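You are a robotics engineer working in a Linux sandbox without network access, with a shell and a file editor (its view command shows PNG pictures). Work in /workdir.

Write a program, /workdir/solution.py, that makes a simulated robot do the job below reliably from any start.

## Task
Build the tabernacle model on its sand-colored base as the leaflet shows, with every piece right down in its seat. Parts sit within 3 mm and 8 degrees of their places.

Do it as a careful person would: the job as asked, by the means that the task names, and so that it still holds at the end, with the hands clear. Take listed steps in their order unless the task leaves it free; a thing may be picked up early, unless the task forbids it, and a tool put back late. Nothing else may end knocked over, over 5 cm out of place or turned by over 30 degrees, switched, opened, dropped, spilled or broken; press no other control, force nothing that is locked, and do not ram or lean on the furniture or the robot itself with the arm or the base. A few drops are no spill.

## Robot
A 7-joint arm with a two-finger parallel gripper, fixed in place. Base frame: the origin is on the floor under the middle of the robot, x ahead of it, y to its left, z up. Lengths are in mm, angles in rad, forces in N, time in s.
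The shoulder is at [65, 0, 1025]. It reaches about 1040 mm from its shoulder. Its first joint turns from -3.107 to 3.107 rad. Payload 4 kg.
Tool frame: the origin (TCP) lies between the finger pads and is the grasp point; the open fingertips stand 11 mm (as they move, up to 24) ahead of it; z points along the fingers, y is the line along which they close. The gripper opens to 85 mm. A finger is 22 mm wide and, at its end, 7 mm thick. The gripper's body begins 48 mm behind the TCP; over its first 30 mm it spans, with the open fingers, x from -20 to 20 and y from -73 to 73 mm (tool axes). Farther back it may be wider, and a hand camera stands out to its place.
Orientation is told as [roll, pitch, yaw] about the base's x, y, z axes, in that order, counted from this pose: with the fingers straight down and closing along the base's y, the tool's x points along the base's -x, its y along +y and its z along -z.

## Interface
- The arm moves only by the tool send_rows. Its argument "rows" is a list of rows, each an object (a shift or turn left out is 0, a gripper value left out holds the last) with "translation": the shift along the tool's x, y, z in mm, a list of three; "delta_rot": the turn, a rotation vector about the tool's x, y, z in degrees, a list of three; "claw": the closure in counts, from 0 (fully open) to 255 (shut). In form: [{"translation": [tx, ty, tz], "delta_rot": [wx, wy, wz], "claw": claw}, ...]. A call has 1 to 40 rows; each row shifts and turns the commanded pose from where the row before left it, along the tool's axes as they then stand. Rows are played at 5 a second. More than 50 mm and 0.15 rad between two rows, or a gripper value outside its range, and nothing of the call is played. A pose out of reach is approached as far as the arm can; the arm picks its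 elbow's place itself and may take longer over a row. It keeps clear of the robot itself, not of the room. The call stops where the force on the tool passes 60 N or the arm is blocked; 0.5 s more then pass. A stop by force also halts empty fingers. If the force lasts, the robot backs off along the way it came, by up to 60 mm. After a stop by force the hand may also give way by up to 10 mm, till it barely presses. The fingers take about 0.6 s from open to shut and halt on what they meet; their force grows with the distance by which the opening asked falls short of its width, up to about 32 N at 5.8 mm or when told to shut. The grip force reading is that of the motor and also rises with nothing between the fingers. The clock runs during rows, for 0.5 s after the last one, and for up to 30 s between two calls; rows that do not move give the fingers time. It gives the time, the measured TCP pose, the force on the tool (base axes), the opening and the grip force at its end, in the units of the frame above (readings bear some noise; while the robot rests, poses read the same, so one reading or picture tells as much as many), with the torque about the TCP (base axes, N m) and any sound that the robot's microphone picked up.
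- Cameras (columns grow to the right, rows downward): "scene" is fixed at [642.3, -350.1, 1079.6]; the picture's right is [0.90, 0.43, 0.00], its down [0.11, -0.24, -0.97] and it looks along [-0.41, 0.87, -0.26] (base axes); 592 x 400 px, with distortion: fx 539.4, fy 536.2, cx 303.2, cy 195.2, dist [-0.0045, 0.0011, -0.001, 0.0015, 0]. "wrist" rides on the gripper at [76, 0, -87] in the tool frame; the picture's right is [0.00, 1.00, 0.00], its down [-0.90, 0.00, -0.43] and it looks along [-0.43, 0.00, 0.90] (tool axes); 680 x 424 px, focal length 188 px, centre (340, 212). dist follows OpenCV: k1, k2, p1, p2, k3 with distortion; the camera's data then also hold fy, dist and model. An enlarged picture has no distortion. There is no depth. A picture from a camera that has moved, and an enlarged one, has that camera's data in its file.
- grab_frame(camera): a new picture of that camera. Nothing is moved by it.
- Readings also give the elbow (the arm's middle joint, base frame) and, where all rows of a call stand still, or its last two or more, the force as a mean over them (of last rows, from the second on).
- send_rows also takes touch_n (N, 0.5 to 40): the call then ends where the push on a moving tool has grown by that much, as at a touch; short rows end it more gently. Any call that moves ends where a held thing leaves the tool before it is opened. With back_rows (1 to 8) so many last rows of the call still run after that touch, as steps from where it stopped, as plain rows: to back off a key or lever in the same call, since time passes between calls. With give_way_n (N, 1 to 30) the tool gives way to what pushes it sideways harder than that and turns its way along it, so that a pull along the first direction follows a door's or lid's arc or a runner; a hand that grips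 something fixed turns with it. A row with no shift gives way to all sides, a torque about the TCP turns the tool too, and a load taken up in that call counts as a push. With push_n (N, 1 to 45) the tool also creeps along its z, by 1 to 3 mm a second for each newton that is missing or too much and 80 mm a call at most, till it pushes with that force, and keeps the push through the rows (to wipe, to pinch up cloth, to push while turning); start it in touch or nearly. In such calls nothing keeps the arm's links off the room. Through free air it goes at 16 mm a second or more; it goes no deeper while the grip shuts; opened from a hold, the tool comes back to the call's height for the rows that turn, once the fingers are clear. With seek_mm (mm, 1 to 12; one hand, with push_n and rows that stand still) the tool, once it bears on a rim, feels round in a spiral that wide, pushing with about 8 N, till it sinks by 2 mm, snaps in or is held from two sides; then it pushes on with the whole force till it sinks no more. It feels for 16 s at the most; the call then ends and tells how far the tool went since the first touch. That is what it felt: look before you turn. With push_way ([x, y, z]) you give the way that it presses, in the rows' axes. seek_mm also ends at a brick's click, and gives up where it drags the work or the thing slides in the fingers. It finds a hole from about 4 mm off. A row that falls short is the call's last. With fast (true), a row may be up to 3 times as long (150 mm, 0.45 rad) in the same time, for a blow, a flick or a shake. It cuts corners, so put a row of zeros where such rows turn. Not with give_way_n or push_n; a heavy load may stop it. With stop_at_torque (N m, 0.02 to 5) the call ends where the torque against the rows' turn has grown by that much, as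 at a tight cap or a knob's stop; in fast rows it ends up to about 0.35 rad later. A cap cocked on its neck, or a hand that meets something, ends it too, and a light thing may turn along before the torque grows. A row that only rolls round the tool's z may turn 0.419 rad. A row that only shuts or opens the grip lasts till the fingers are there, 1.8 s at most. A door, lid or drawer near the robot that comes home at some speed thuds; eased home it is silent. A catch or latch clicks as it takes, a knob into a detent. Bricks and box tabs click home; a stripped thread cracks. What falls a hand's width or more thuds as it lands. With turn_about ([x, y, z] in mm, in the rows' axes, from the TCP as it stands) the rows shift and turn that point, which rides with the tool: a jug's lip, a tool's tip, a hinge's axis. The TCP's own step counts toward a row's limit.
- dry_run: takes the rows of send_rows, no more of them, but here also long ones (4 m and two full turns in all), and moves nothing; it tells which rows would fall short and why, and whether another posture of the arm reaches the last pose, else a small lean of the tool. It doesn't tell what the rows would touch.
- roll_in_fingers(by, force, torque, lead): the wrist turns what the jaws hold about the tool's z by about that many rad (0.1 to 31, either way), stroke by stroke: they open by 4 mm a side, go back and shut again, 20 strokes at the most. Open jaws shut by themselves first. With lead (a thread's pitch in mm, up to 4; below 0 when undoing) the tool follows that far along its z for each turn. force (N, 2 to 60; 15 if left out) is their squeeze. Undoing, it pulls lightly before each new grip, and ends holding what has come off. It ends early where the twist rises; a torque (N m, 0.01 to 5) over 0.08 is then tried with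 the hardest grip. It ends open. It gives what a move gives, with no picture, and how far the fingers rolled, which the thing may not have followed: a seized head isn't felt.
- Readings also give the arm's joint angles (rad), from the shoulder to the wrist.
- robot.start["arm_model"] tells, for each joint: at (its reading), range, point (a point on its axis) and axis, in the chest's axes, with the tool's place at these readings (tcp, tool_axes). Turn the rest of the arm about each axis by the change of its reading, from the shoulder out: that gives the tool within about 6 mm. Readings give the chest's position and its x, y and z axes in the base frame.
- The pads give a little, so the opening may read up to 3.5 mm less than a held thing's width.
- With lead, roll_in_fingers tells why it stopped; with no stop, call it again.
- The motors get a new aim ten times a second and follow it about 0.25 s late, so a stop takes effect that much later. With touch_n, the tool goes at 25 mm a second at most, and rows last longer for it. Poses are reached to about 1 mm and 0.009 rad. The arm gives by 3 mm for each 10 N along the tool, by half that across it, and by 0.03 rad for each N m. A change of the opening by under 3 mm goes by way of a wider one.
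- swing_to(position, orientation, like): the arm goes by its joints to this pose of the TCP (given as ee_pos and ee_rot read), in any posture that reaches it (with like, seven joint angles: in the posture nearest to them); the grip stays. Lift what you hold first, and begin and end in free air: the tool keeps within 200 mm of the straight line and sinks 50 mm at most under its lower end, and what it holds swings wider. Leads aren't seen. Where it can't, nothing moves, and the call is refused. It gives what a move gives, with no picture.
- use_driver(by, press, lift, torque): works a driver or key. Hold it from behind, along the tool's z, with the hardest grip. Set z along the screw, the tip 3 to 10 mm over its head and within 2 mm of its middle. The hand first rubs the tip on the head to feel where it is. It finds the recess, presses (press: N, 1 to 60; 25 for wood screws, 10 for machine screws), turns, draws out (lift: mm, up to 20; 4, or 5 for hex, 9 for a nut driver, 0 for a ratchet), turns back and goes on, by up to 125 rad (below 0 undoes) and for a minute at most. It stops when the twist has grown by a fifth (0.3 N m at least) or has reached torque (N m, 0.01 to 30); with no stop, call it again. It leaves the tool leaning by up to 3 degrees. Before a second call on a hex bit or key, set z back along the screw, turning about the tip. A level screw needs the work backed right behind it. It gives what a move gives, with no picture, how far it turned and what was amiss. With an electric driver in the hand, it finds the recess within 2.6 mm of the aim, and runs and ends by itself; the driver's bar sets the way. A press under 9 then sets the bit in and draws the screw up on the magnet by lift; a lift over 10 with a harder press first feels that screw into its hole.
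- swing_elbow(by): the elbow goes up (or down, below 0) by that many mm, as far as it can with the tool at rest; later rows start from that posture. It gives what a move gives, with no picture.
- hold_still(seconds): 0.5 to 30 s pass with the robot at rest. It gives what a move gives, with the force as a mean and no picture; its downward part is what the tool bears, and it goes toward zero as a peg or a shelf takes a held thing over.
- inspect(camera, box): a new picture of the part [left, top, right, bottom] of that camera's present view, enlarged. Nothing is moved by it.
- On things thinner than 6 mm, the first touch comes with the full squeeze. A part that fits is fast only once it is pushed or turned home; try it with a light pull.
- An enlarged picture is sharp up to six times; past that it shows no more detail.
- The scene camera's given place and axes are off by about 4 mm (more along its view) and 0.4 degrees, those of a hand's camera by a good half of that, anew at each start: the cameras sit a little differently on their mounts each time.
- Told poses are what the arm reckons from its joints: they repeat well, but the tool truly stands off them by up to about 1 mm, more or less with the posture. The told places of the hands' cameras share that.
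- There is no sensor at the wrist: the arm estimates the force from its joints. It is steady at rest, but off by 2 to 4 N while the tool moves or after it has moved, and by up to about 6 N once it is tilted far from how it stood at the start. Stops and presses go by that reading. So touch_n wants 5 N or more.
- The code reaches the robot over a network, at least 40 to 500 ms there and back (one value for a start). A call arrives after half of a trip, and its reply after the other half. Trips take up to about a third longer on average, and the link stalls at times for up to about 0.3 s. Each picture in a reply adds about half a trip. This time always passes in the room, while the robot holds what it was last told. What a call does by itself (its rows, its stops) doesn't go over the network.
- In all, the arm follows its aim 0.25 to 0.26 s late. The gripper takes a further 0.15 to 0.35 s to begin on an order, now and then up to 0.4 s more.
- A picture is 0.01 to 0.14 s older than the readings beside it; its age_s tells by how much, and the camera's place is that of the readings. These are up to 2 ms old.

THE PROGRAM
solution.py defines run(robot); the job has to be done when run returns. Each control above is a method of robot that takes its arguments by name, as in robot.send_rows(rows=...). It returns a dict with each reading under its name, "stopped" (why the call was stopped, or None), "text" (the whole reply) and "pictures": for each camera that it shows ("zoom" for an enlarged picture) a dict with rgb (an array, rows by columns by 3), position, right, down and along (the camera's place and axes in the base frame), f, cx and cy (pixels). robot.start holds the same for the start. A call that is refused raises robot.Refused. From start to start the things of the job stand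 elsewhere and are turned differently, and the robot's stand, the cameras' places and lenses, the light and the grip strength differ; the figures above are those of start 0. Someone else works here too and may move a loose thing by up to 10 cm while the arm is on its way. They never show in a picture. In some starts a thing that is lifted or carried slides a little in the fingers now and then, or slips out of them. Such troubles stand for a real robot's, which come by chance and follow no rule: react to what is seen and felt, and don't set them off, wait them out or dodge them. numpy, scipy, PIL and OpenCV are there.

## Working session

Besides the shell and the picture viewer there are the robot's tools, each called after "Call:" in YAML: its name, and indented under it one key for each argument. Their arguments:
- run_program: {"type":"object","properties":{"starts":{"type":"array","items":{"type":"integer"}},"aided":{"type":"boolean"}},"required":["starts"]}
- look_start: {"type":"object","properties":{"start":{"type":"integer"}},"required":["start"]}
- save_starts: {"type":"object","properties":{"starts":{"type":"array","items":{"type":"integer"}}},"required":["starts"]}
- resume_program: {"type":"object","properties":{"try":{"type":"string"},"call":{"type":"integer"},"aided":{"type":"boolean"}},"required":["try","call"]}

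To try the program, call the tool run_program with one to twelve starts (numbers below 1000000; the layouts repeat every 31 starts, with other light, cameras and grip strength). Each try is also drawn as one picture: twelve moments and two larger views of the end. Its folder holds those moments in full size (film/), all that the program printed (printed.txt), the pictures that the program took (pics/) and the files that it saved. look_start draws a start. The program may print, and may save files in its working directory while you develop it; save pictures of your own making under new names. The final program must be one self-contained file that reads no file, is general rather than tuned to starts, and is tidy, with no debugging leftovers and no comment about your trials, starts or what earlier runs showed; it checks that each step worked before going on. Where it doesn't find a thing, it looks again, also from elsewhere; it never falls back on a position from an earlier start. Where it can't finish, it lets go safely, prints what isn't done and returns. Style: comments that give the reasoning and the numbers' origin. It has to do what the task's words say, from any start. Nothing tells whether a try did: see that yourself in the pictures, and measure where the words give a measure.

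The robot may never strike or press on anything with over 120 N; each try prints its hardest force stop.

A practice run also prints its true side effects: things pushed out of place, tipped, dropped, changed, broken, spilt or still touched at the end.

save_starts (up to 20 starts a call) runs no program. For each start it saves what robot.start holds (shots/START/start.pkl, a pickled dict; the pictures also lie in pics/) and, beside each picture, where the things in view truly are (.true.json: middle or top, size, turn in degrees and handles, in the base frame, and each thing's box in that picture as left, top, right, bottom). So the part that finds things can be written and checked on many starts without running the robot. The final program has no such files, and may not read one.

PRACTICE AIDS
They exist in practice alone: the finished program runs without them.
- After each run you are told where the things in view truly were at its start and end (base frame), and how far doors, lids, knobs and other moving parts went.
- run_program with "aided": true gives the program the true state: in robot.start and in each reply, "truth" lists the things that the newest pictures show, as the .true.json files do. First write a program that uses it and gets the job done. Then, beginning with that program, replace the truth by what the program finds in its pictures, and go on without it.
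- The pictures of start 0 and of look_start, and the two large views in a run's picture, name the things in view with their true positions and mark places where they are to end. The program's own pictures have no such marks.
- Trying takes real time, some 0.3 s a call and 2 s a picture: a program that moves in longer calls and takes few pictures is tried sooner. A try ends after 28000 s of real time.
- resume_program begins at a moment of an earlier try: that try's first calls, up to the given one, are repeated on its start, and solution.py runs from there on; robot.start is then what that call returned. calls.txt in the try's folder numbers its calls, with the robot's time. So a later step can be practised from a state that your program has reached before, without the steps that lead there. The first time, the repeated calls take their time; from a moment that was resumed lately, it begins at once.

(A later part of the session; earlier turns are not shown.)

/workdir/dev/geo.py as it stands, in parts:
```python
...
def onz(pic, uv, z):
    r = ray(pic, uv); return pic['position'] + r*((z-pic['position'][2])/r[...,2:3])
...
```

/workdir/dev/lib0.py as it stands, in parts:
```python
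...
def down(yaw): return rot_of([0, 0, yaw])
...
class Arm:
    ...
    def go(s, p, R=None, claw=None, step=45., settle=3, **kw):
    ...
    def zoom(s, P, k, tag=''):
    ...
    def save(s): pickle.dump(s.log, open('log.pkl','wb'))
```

View /tmp/m.png

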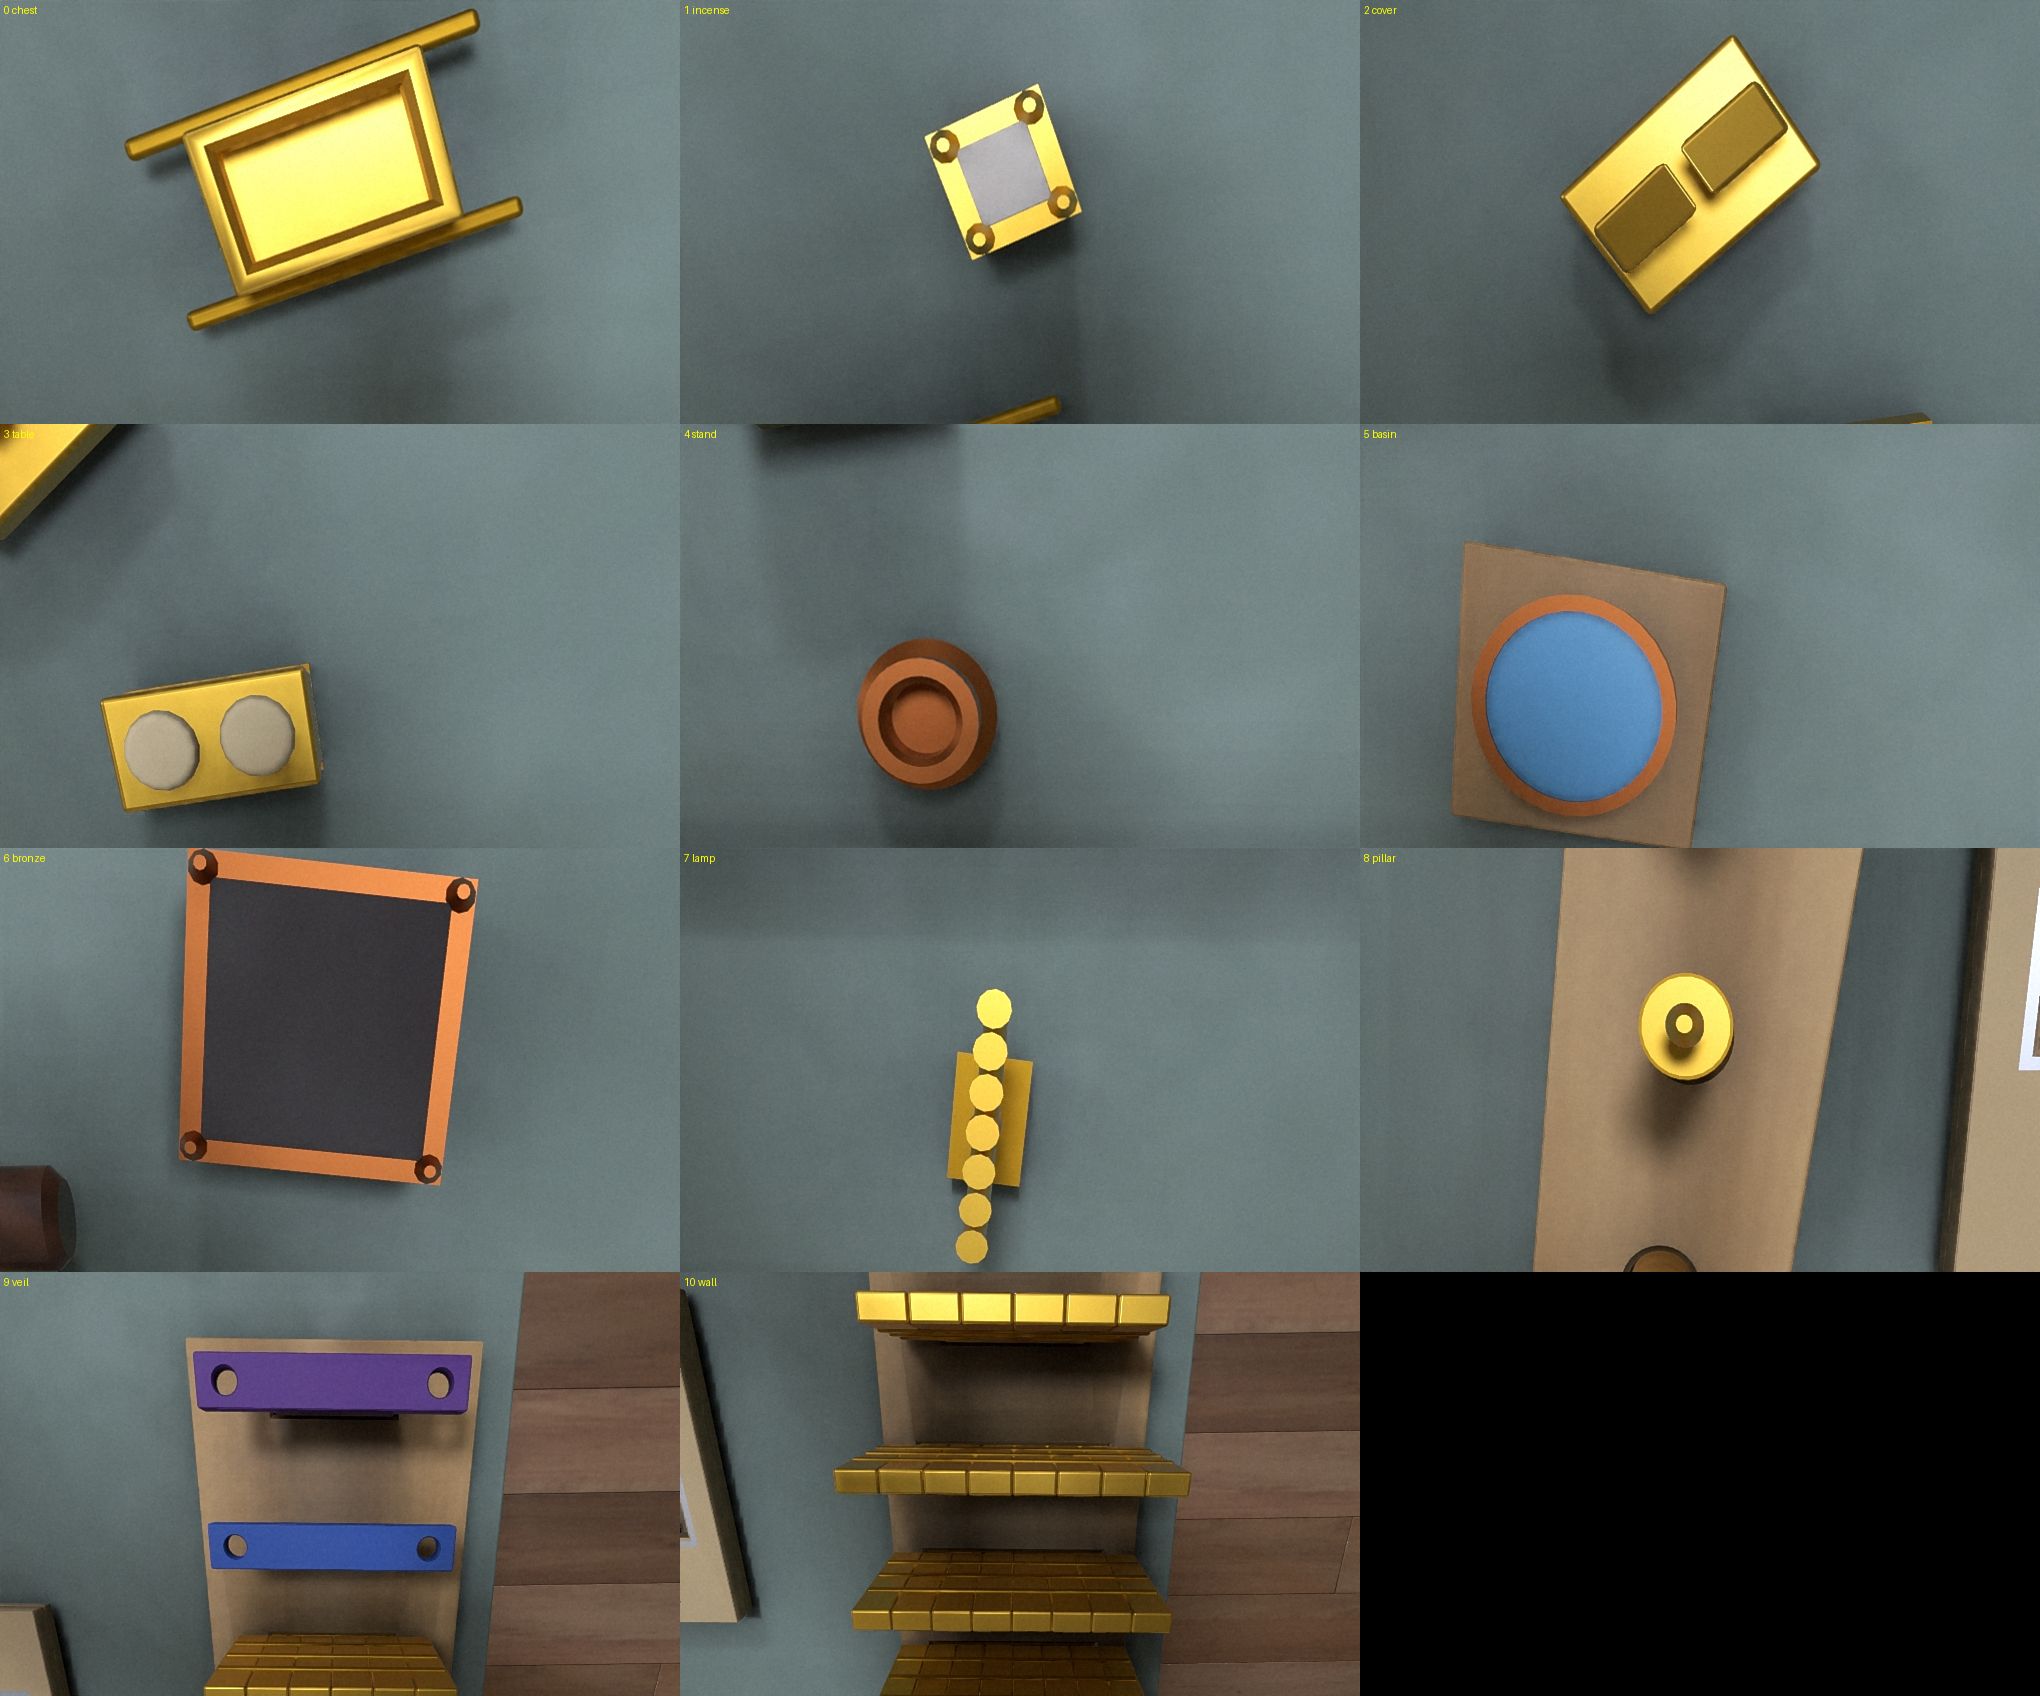

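```bash
cd /workdir; cat > /tmp/r.py <<'EOF'
import json,pickle,numpy as np
s=pickle.load(open('shots/2/start.pkl','rb'));m=s['arm_model']
P=np.array(m['point']); print(np.linalg.norm(np.diff(P,axis=0),axis=1), np.linalg.norm(P[5]-m['tcp']), np.linalg.norm(P[3]-P[1]), np.linalg.norm(P[5]-P[3])); print(m)
for i in range(20):
    t=json.load(open(f'shots/{i}/pics/000_scene.true.json'))['things']
    out=[]
    for w in t[1:5]:
        c=np.array(w['centre'][:2])-[60,0]; a=np.radians(w['yaw']); u=np.array([np.cos(a),np.sin(a)]); n=np.array([-u[1],u[0]])
        need=None
        for tilt in range(0,80,2):
            th=np.radians(tilt); sg=-np.sign(c@u)
            W=c+sg*u*(0+309.5*np.sin(th)); z=812+25+309.5*np.cos(th)-1025
            if np.hypot(np.linalg.norm(W)-5.4,z)<728: need=tilt;break
        out.append((int(np.linalg.norm(c)),int(c@n),int(c@u),need))
    pl=[int(np.linalg.norm(np.array(w['centre'][:2])-[60,0])) for w in t if w['name']=='pillar']
    b=t[0]; a=np.radians(b['yaw']); u=np.array([np.cos(a),np.sin(a)]); n=np.array([-u[1],u[0]]); c=np.array(b['centre'][:2])-[60,0]
    print(i,out,pl,'base',int(c@n),int(c@u),int(np.linalg.norm(c-103*u+46*n)),int(np.linalg.norm(c+46*n)),int(np.linalg.norm(c+134*u)), 'loose',[int(np.linalg.norm(np.array(w['centre'][:2])-[60,0])) for w in t[-4:]])
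EOF
python3 /tmp/r.py
```

```text
[128.51248967 210.47318119 210.45308266 208.55025773 105.91553238
 167.40014934] 309.50006462034867 420.73585537721885 314.4341425481654
{'at': [0.76131, 0.22672, -0.09006, 1.58528, 0.02112, 1.33081, 2.28778], 'range': [[-3.05433, 3.05433], [-2.19911, 2.19911], [-3.05433, 3.05433], [0.03491, 2.53073], [-3.05433, 3.05433], [-2.04204, 2.04204], [-3.05433, 3.05433]], 'point': [[60.0, 0.0, -128.4], [63.7, -3.9, 0.0], [102.3, 24.1, 205.0], [131.8, 60.9, 410.1], [260.0, 217.8, 360.7], [327.5, 295.4, 335.4], [327.3, 295.5, 168.0]], 'axis': [[0.0, 0.0, 1.0], [-0.6898, 0.724, 0.0], [-0.1627, -0.155, -0.9744], [-0.7505, 0.6606, 0.0202], [-0.6381, -0.7322, 0.238], [-0.7539, 0.657, -0.0002], [0.0001, 0.0004, 1.0]], 'slides': [False, False, False, False, False, False, False], 'tcp': [327.3, 295.4, 25.9], 'tool_axes': [[-1.0, -0.0002, 0.0001], [-0.0002, 1.0, -0.0004], [-0.0001, -0.0004, -1.0]]}
0 [(632, 476, -415, 0), (664, 518, -415, 0), (697, 559, -415, 0), (732, 602, -416, 4)] [509, 551, 593, 636] base 572 -84 645 623 574 loose [379, 444, 494, 382]
1 [(671, 565, -363, 0), (708, 607, -364, 0), (744, 649, -364, 10), (782, 691, -364, 28)] [615, 658, 700, 743] base 622 -132 708 681 622 loose [504, 516, 498, 479]
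2 [(678, 487, -471, 0), (709, 529, -471, 0), (740, 571, -471, 6), (773, 613, -471, 16)] [467, 511, 555, 599] base 493 -186 612 570 496 loose [415, 312, 382, 324]
3 [(640, 504, -395, 0), (674, 546, -395, 0), (708, 588, -394, 0), (743, 630, -394, 8)] [593, 635, 677, 719] base 616 -38 677 663 623 loose [455, 427, 468, 497]
4 [(525, 433, -297, 0), (560, 475, -296, 0), (596, 517, -296, 0), (633, 559, -296, 0)] [555, 596, 636, 678] base 484 -22 544 530 496 loose [342, 588, 350, 355]
5 [(576, 523, -242, 0), (615, 565, -242, 0), (653, 607, -241, 0), (693, 649, -241, 0)] [524, 565, 607, 649] base 515 2 570 561 533 loose [344, 385, 300, 398]
6 [(717, 616, -367, 0), (754, 659, -367, 14), (791, 701, -367, 34), (828, 742, -368, None)] [560, 603, 647, 692] base 604 -197 716 679 607 loose [432, 543, 502, 467]
7 [(669, 599, -298, 0), (707, 641, -299, 0), (746, 683, -299, 12), (785, 725, -299, 42)] [631, 672, 712, 753] base 693 24 743 739 711 loose [436, 565, 500, 573]
8 [(542, 398, -368, 0), (573, 439, -367, 0), (606, 481, -368, 0), (640, 524, -368, 0)] [497, 532, 569, 606] base 502 -79 578 554 505 loose [385, 409, 339, 321]
9 [(640, 526, -364, 0), (676, 570, -364, 0), (711, 611, -364, 0), (748, 653, -364, 10)] [538, 576, 615, 655] base 594 -82 666 645 596 loose [518, 394, 327, 422]
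10 [(614, 510, -341, 0), (649, 552, -341, 0), (686, 595, -341, 0), (722, 636, -341, 0)] [624, 666, 706, 749] base 630 -38 691 677 638 loose [470, 424, 557, 503]
11 [(716, 523, -488, 0), (746, 565, -487, 8), (778, 607, -487, 18), (812, 649, -487, 32)] [546, 591, 635, 679] base 635 -108 713 690 636 loose [587, 372, 460, 447]
12 [(517, 448, -257, 0), (554, 491, -257, 0), (592, 533, -258, 0), (630, 575, -258, 0)] [542, 578, 616, 655] base 499 -21 559 545 511 loose [381, 387, 333, 489]
13 [(603, 519, -306, 0), (640, 562, -306, 0), (677, 603, -306, 0), (714, 645, -306, 0)] [549, 590, 631, 672] base 588 33 638 635 612 loose [415, 443, 469, 470]
14 [(634, 530, -348, 0), (670, 572, -348, 0), (706, 613, -348, 0), (742, 655, -349, 10)] [636, 681, 724, 768] base 559 -103 639 614 560 loose [421, 374, 489, 446]
15 [(596, 507, -312, 0), (632, 550, -312, 0), (668, 591, -312, 0), (706, 633, -312, 0)] [645, 688, 732, 775] base 627 -117 708 683 627 loose [427, 513, 481, 516]
16 [(488, 422, -246, 0), (525, 464, -246, 0), (563, 506, -246, 0), (601, 548, -247, 0)] [565, 600, 637, 674] base 495 0 551 541 513 loose [292, 601, 325, 405]
17 [(711, 507, -498, 0), (742, 550, -498, 6), (774, 592, -498, 16), (806, 633, -498, 28)] [563, 607, 651, 695] base 594 -169 696 662 595 loose [495, 747, 437, 724]
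18 [(697, 576, -391, 0), (732, 618, -391, 4), (767, 660, -390, 18), (805, 703, -391, 40)] [572, 615, 659, 702] base 614 -225 737 698 621 loose [396, 523, 607, 415]
19 [(659, 508, -419, 0), (692, 550, -420, 0), (727, 593, -420, 2), (761, 634, -421, 14)] [594, 637, 680, 723] base 632 -170 731 699 633 loose [496, 423, 532, 440]
```

```bash
cd /workdir; python3 -c "
import sys; sys.path.insert(0,'dev')
from geo import *
np.set_printoptions(precision=1,suppress=True)
log=pickle.load(open('runs/005_start2/log.pkl','rb'))
for i,uv,z in [(0,(325,170),771),(1,(324,172),776),(2,(331,176),758),(3,(212,313),770),(4,(240,296),770),(5,(214,281),765),(6,(323,172),772),(7,(302,285),800),(8,(324,176),826)]:
    print(log[i]['tag'],onz(log[i]['pic'],uv,z))
print(onz(log[3]['pic'],[(162,326),(257,311)],772))
print(onz(log[7]['pic'],[(314,160),(291,398)],800))
"
```

```text
chest [135.7 402.3 771. ]
incense [ 89.1 375.4 776. ]
cover [225.9 258.7 758. ]
table [240.7 310.4 770. ]
stand [269. 353. 770.]
basin [398.5 209.5 765. ]
bronze [354.5 127.6 772. ]
lamp [397.  519.9 800. ]
pillar [447.2 328.  826. ]
[[247.  306.3 772. ]
 [235.6 315.  772. ]]
[[383.2 509.3 800. ]
 [410.5 530.2 800. ]]
```

```bash
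cd /workdir; cat >> dev/lib0.py <<'EOF'
def tip(w): return 11 + np.sqrt(57.15**2 - (37.6-(85-w)/2)**2) - 43.0
def claw(w): return float(np.clip(255*(1-w/85), 0, 255))
def scene_zoom(a, P, k, tag):
    c = a.r.start['pictures']['scene']; d = np.array(P)-c['position']; z = d@c['along']
    u, v = c['cx']+c['f']*(d@c['right'])/z, c['cy']+c['fy']*(d@c['down'])/z
    w, h = 296/k, 200/k
    u = np.clip(u, w, 592-w); v = np.clip(v, h, 400-h)
    r = a.r.inspect(camera='scene', box=[int(u-w), int(v-h), int(u+w), int(v+h)])
    a.log.append(dict(tag=tag, pic=r['pictures']['zoom'], p=a.p, R=a.R, truth=r.get('truth'), w=a.last['gripper_width']))
EOF
cat dev/lib0.py > solution.py; cat >> solution.py <<'EOF'
def run(robot):
    a = Arm(robot)
    C = robot.start['pictures']['scene']['position']
    # name: x, y, closing direction, width, tip z, opening
    T = dict(chest=(137,408,-28,34,762,50), incense=(90,381,156,16,764,30), cover=(228,264,83,8,760,24), table=(242,315.8,52.7,16,762,32), stand=(270.3,358.4,90,16,762,32),
             basin=(399.8,214.9,0,30,760,46), bronze=(356,133,129,38,762,54), lamp=(398.3,525.3,127.4,4,785,20), pillar=(448,333,-54,12,806,26), veil=(-8,591,44,13,796,28), short=(53,649,44,6,806,24), wall=(83,678,44,6,806,24))
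    for k,(x,y,phi,w,zt,op) in T.items():
        az = np.degrees(np.arctan2(y,x-60)); psi = phi-90
        psi = (psi-(az-195))%180+(az-195)
        R = down(np.radians(psi)); z = zt+tip(w)
        a.go([x,y,930], R, claw=claw(op))
        a.go([x,y,z], R, step=25)
        a.go([x,y,z], R, claw=255, settle=5); print(k, 'W', a.last['gripper_width'], a.last['grasp_force'])
        a.go([x,y,z+25], R, step=8, settle=0)
        a.go([x,y,930], R)
        a.zoom(a.p+R[:,2]*40, 2.5, k+' inhand')
        S = np.array([-130,487,1127.])
        d = (S-C)/np.linalg.norm(S-C); side = np.cross([0,0,1],d); side/=np.linalg.norm(side)
        for tilt, yaw in ((15,0),(15,-90),(50,-45)):
            Rs = Rot.from_rotvec(side*np.radians(tilt)).as_matrix() @ down(np.radians(yaw)+np.arctan2(d[1],d[0]))
            off = 45 if k in('pillar','veil','short','wall','lamp') else 30
            a.go(S-Rs[:,2]*off, Rs, settle=5)
            scene_zoom(a, S, 3.5 if off==45 else 6, f'{k} {tilt} {yaw}')
        a.go([x,y,930], R)
        a.go([x,y,z+25], R, step=25)
        a.go([x,y,z], R, step=5)
        a.go([x,y,z], R, claw=claw(op), settle=5)
        a.go([x,y,930], R)
        a.save()
EOF
```

```text
(no output)
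```

Call:
run_program:
  starts: [2]
  aided: true

```text
start 2: the program ran to its end; ended at 455 s after 204 calls; force stops 0; side effects: none; picture: runs/006_start2/film.png
truly, at the start (base frame, mm): tabernacle base middle [285.0, 477.0, 749.0], turned -46.0 degrees; long wall middle [83.0, 678.0, 784.0], turned -46.0 degrees; long wall middle [114.0, 707.0, 784.0], turned -46.0 degrees; long wall middle [144.0, 736.0, 784.0], turned -46.0 degrees; long wall middle [174.0, 765.0, 784.0], turned -46.0 degrees; short wall middle [53.0, 649.0, 784.0], turned -46.0 degrees; pillar middle [412.0, 307.0, 786.0], turned -54.0 degrees; pillar middle [448.0, 333.0, 786.0], turned -54.0 degrees; veil middle [-8.0, 591.0, 776.0], turned -46.0 degrees; pillar middle [484.0, 359.0, 786.0], turned -54.0 degrees; pillar middle [519.0, 385.0, 786.0], turned -54.0 degrees; door screen middle [22.0, 620.0, 776.0], turned -46.0 degrees; ark chest middle [137.0, 408.0, 755.0], turned -118.0 degrees; winged ark cover middle [228.0, 264.0, 755.0], turned 83.0 degrees; incense altar middle [90.0, 381.0, 760.0], turned 156.0 degrees; bronze altar middle [356.0, 133.0, 758.0], turned 129.0 degrees
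truly, at the end (base frame, mm): tabernacle base middle [285.0, 477.0, 749.0], turned -46.0 degrees; long wall middle [83.0, 678.0, 784.0], turned -46.0 degrees; long wall middle [114.0, 707.0, 784.0], turned -46.0 degrees; long wall middle [144.0, 736.0, 784.0], turned -46.0 degrees; long wall middle [174.0, 765.0, 784.0], turned -46.0 degrees; short wall middle [53.0, 649.0, 784.0], turned -46.0 degrees; pillar middle [412.0, 307.0, 786.0], turned -54.0 degrees; pillar middle [448.0, 333.0, 786.0], turned -54.0 degrees; veil middle [-8.0, 591.0, 776.0], turned -46.0 degrees; pillar middle [484.0, 359.0, 786.0], turned -54.0 degrees; pillar middle [519.0, 385.0, 786.0], turned -54.0 degrees; door screen middle [22.0, 620.0, 776.0], turned -46.0 degrees; ark chest middle [137.0, 408.0, 756.0], turned -118.0 degrees; winged ark cover middle [228.0, 266.0, 755.0], turned 83.0 degrees; incense altar middle [89.0, 382.0, 760.0], turned 156.0 degrees; bronze altar middle [355.0, 135.0, 758.0], turned 129.0 degrees
 1.25, 1.522]
go [ 53.  649.  831.1] -> [721.3, 528.7, 815.8] [0.304, -0.798, -0.677] None [] F [0.7, -0.5, -0.2] w 24.1 rt 1.8 q [0.942, 1.532, 0.332, 0.091, 0.48, 1.25, 1.522]
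go [ 53 649 930] -> [651.0, 548.0, 881.8] [0.304, -0.798, -0.677] None [] F [0.2, -2.0, 2.5] w 24.1 rt 1.7 q [1.098, 1.278, 0.346, 0.494, 0.515, 1.18, 1.408]
go [ 83 678 930] -> [660.3, 567.8, 887.0] [0.305, -0.796, -0.676] None [] F [0.2, -1.1, 2.1] w 24.1 rt 1.7 q [1.031, 1.463, 0.353, 0.023, 0.457, 1.419, 1.545]
go [ 83.  678.  831.1] -> [676.8, 561.2, 870.4] [0.312, -0.798, -0.676] None [] F [-1.7, -0.9, -0.8] w 24.1 rt 1.3 q [1.012, 1.478, 0.387, 0.04, 0.424, 1.372, 1.539]
go [ 83.  678.  831.1] -> [677.4, 561.3, 870.4] [0.312, -0.798, -0.676] None [] F [-1.0, -1.1, 1.6] w 0.0 rt 1.3 q [1.011, 1.48, 0.386, 0.033, 0.422, 1.372, 1.541]
wall W 0.0 32.9
go [ 83.  678.  856.1] -> [659.2, 566.0, 887.3] [0.312, -0.798, -0.676] None [] F [1.0, -1.0, 0.0] w 0.0 rt 1.0 q [1.066, 1.382, 0.393, 0.225, 0.435, 1.307, 1.494]
go [ 83 678 930] -> [605.7, 579.5, 935.9] [0.312, -0.798, -0.677] None [] F [-0.2, 0.2, 1.5] w 0.0 rt 1.1 q [1.164, 1.257, 0.398, 0.37, 0.45, 1.333, 1.457]
zoom wall inhand 468.3 rt 0.9 16
go [-118.4  486.4 1170.5] -> [313.0, 380.4, 1035.0] [-0.386, -0.494, 0.258] None [] F [1.1, -0.5, 0.3] w 0.0 rt 2.5 q [1.497, 0.433, 0.19, 1.532, 0.538, 1.354, 1.819]
go [-118.4  486.4 1170.5] -> [313.4, 380.2, 1035.1] [0.524, -0.337, -1.506] None [] F [0.5, 0.3, 0.9] w 0.0 rt 2.7 q [1.679, 0.452, 0.471, 1.536, 0.424, 1.306, 0.349]
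go [ -95.6  485.2 1155.9] -> [339.4, 383.9, 1040.6] [-0.3, -0.175, -0.709] None [] F [0.9, 0.7, -0.3] w 0.0 rt 2.2 q [1.107, 0.661, 0.195, 0.995, 0.026, 1.81, 1.477]
go [ 83 678 930] -> [605.4, 579.8, 934.5] [0.311, -0.794, -0.674] None [] F [0.9, -1.1, 0.0] w 0.0 rt 2.0 q [1.166, 1.255, 0.407, 0.375, 0.438, 1.33, 1.459]
go [ 83.  678.  856.1] -> [658.3, 565.5, 885.8] [0.311, -0.794, -0.674] None [] F [-0.5, -2.2, 0.1] w 0.0 rt 1.4 q [1.068, 1.375, 0.398, 0.244, 0.428, 1.295, 1.492]
go [ 83.  678.  831.1] -> [676.5, 561.4, 869.2] [0.311, -0.794, -0.674] None [] F [0.0, -0.5, 1.3] w 0.0 rt 1.4 q [1.016, 1.466, 0.393, 0.073, 0.415, 1.351, 1.532]
go [ 83.  678.  831.1] -> [676.5, 561.4, 869.5] [0.313, -0.794, -0.674] None [] F [0.8, 0.2, 0.2] w 24.1 rt 1.3 q [1.016, 1.466, 0.393, 0.073, 0.415, 1.351, 1.532]
go [ 83 678 930] -> [605.4, 579.6, 935.3] [0.313, -0.794, -0.674] None [] F [-0.6, 1.5, 0.1] w 24.1 rt 1.2 q [1.173, 1.253, 0.445, 0.38, 0.4, 1.325, 1.466]
```

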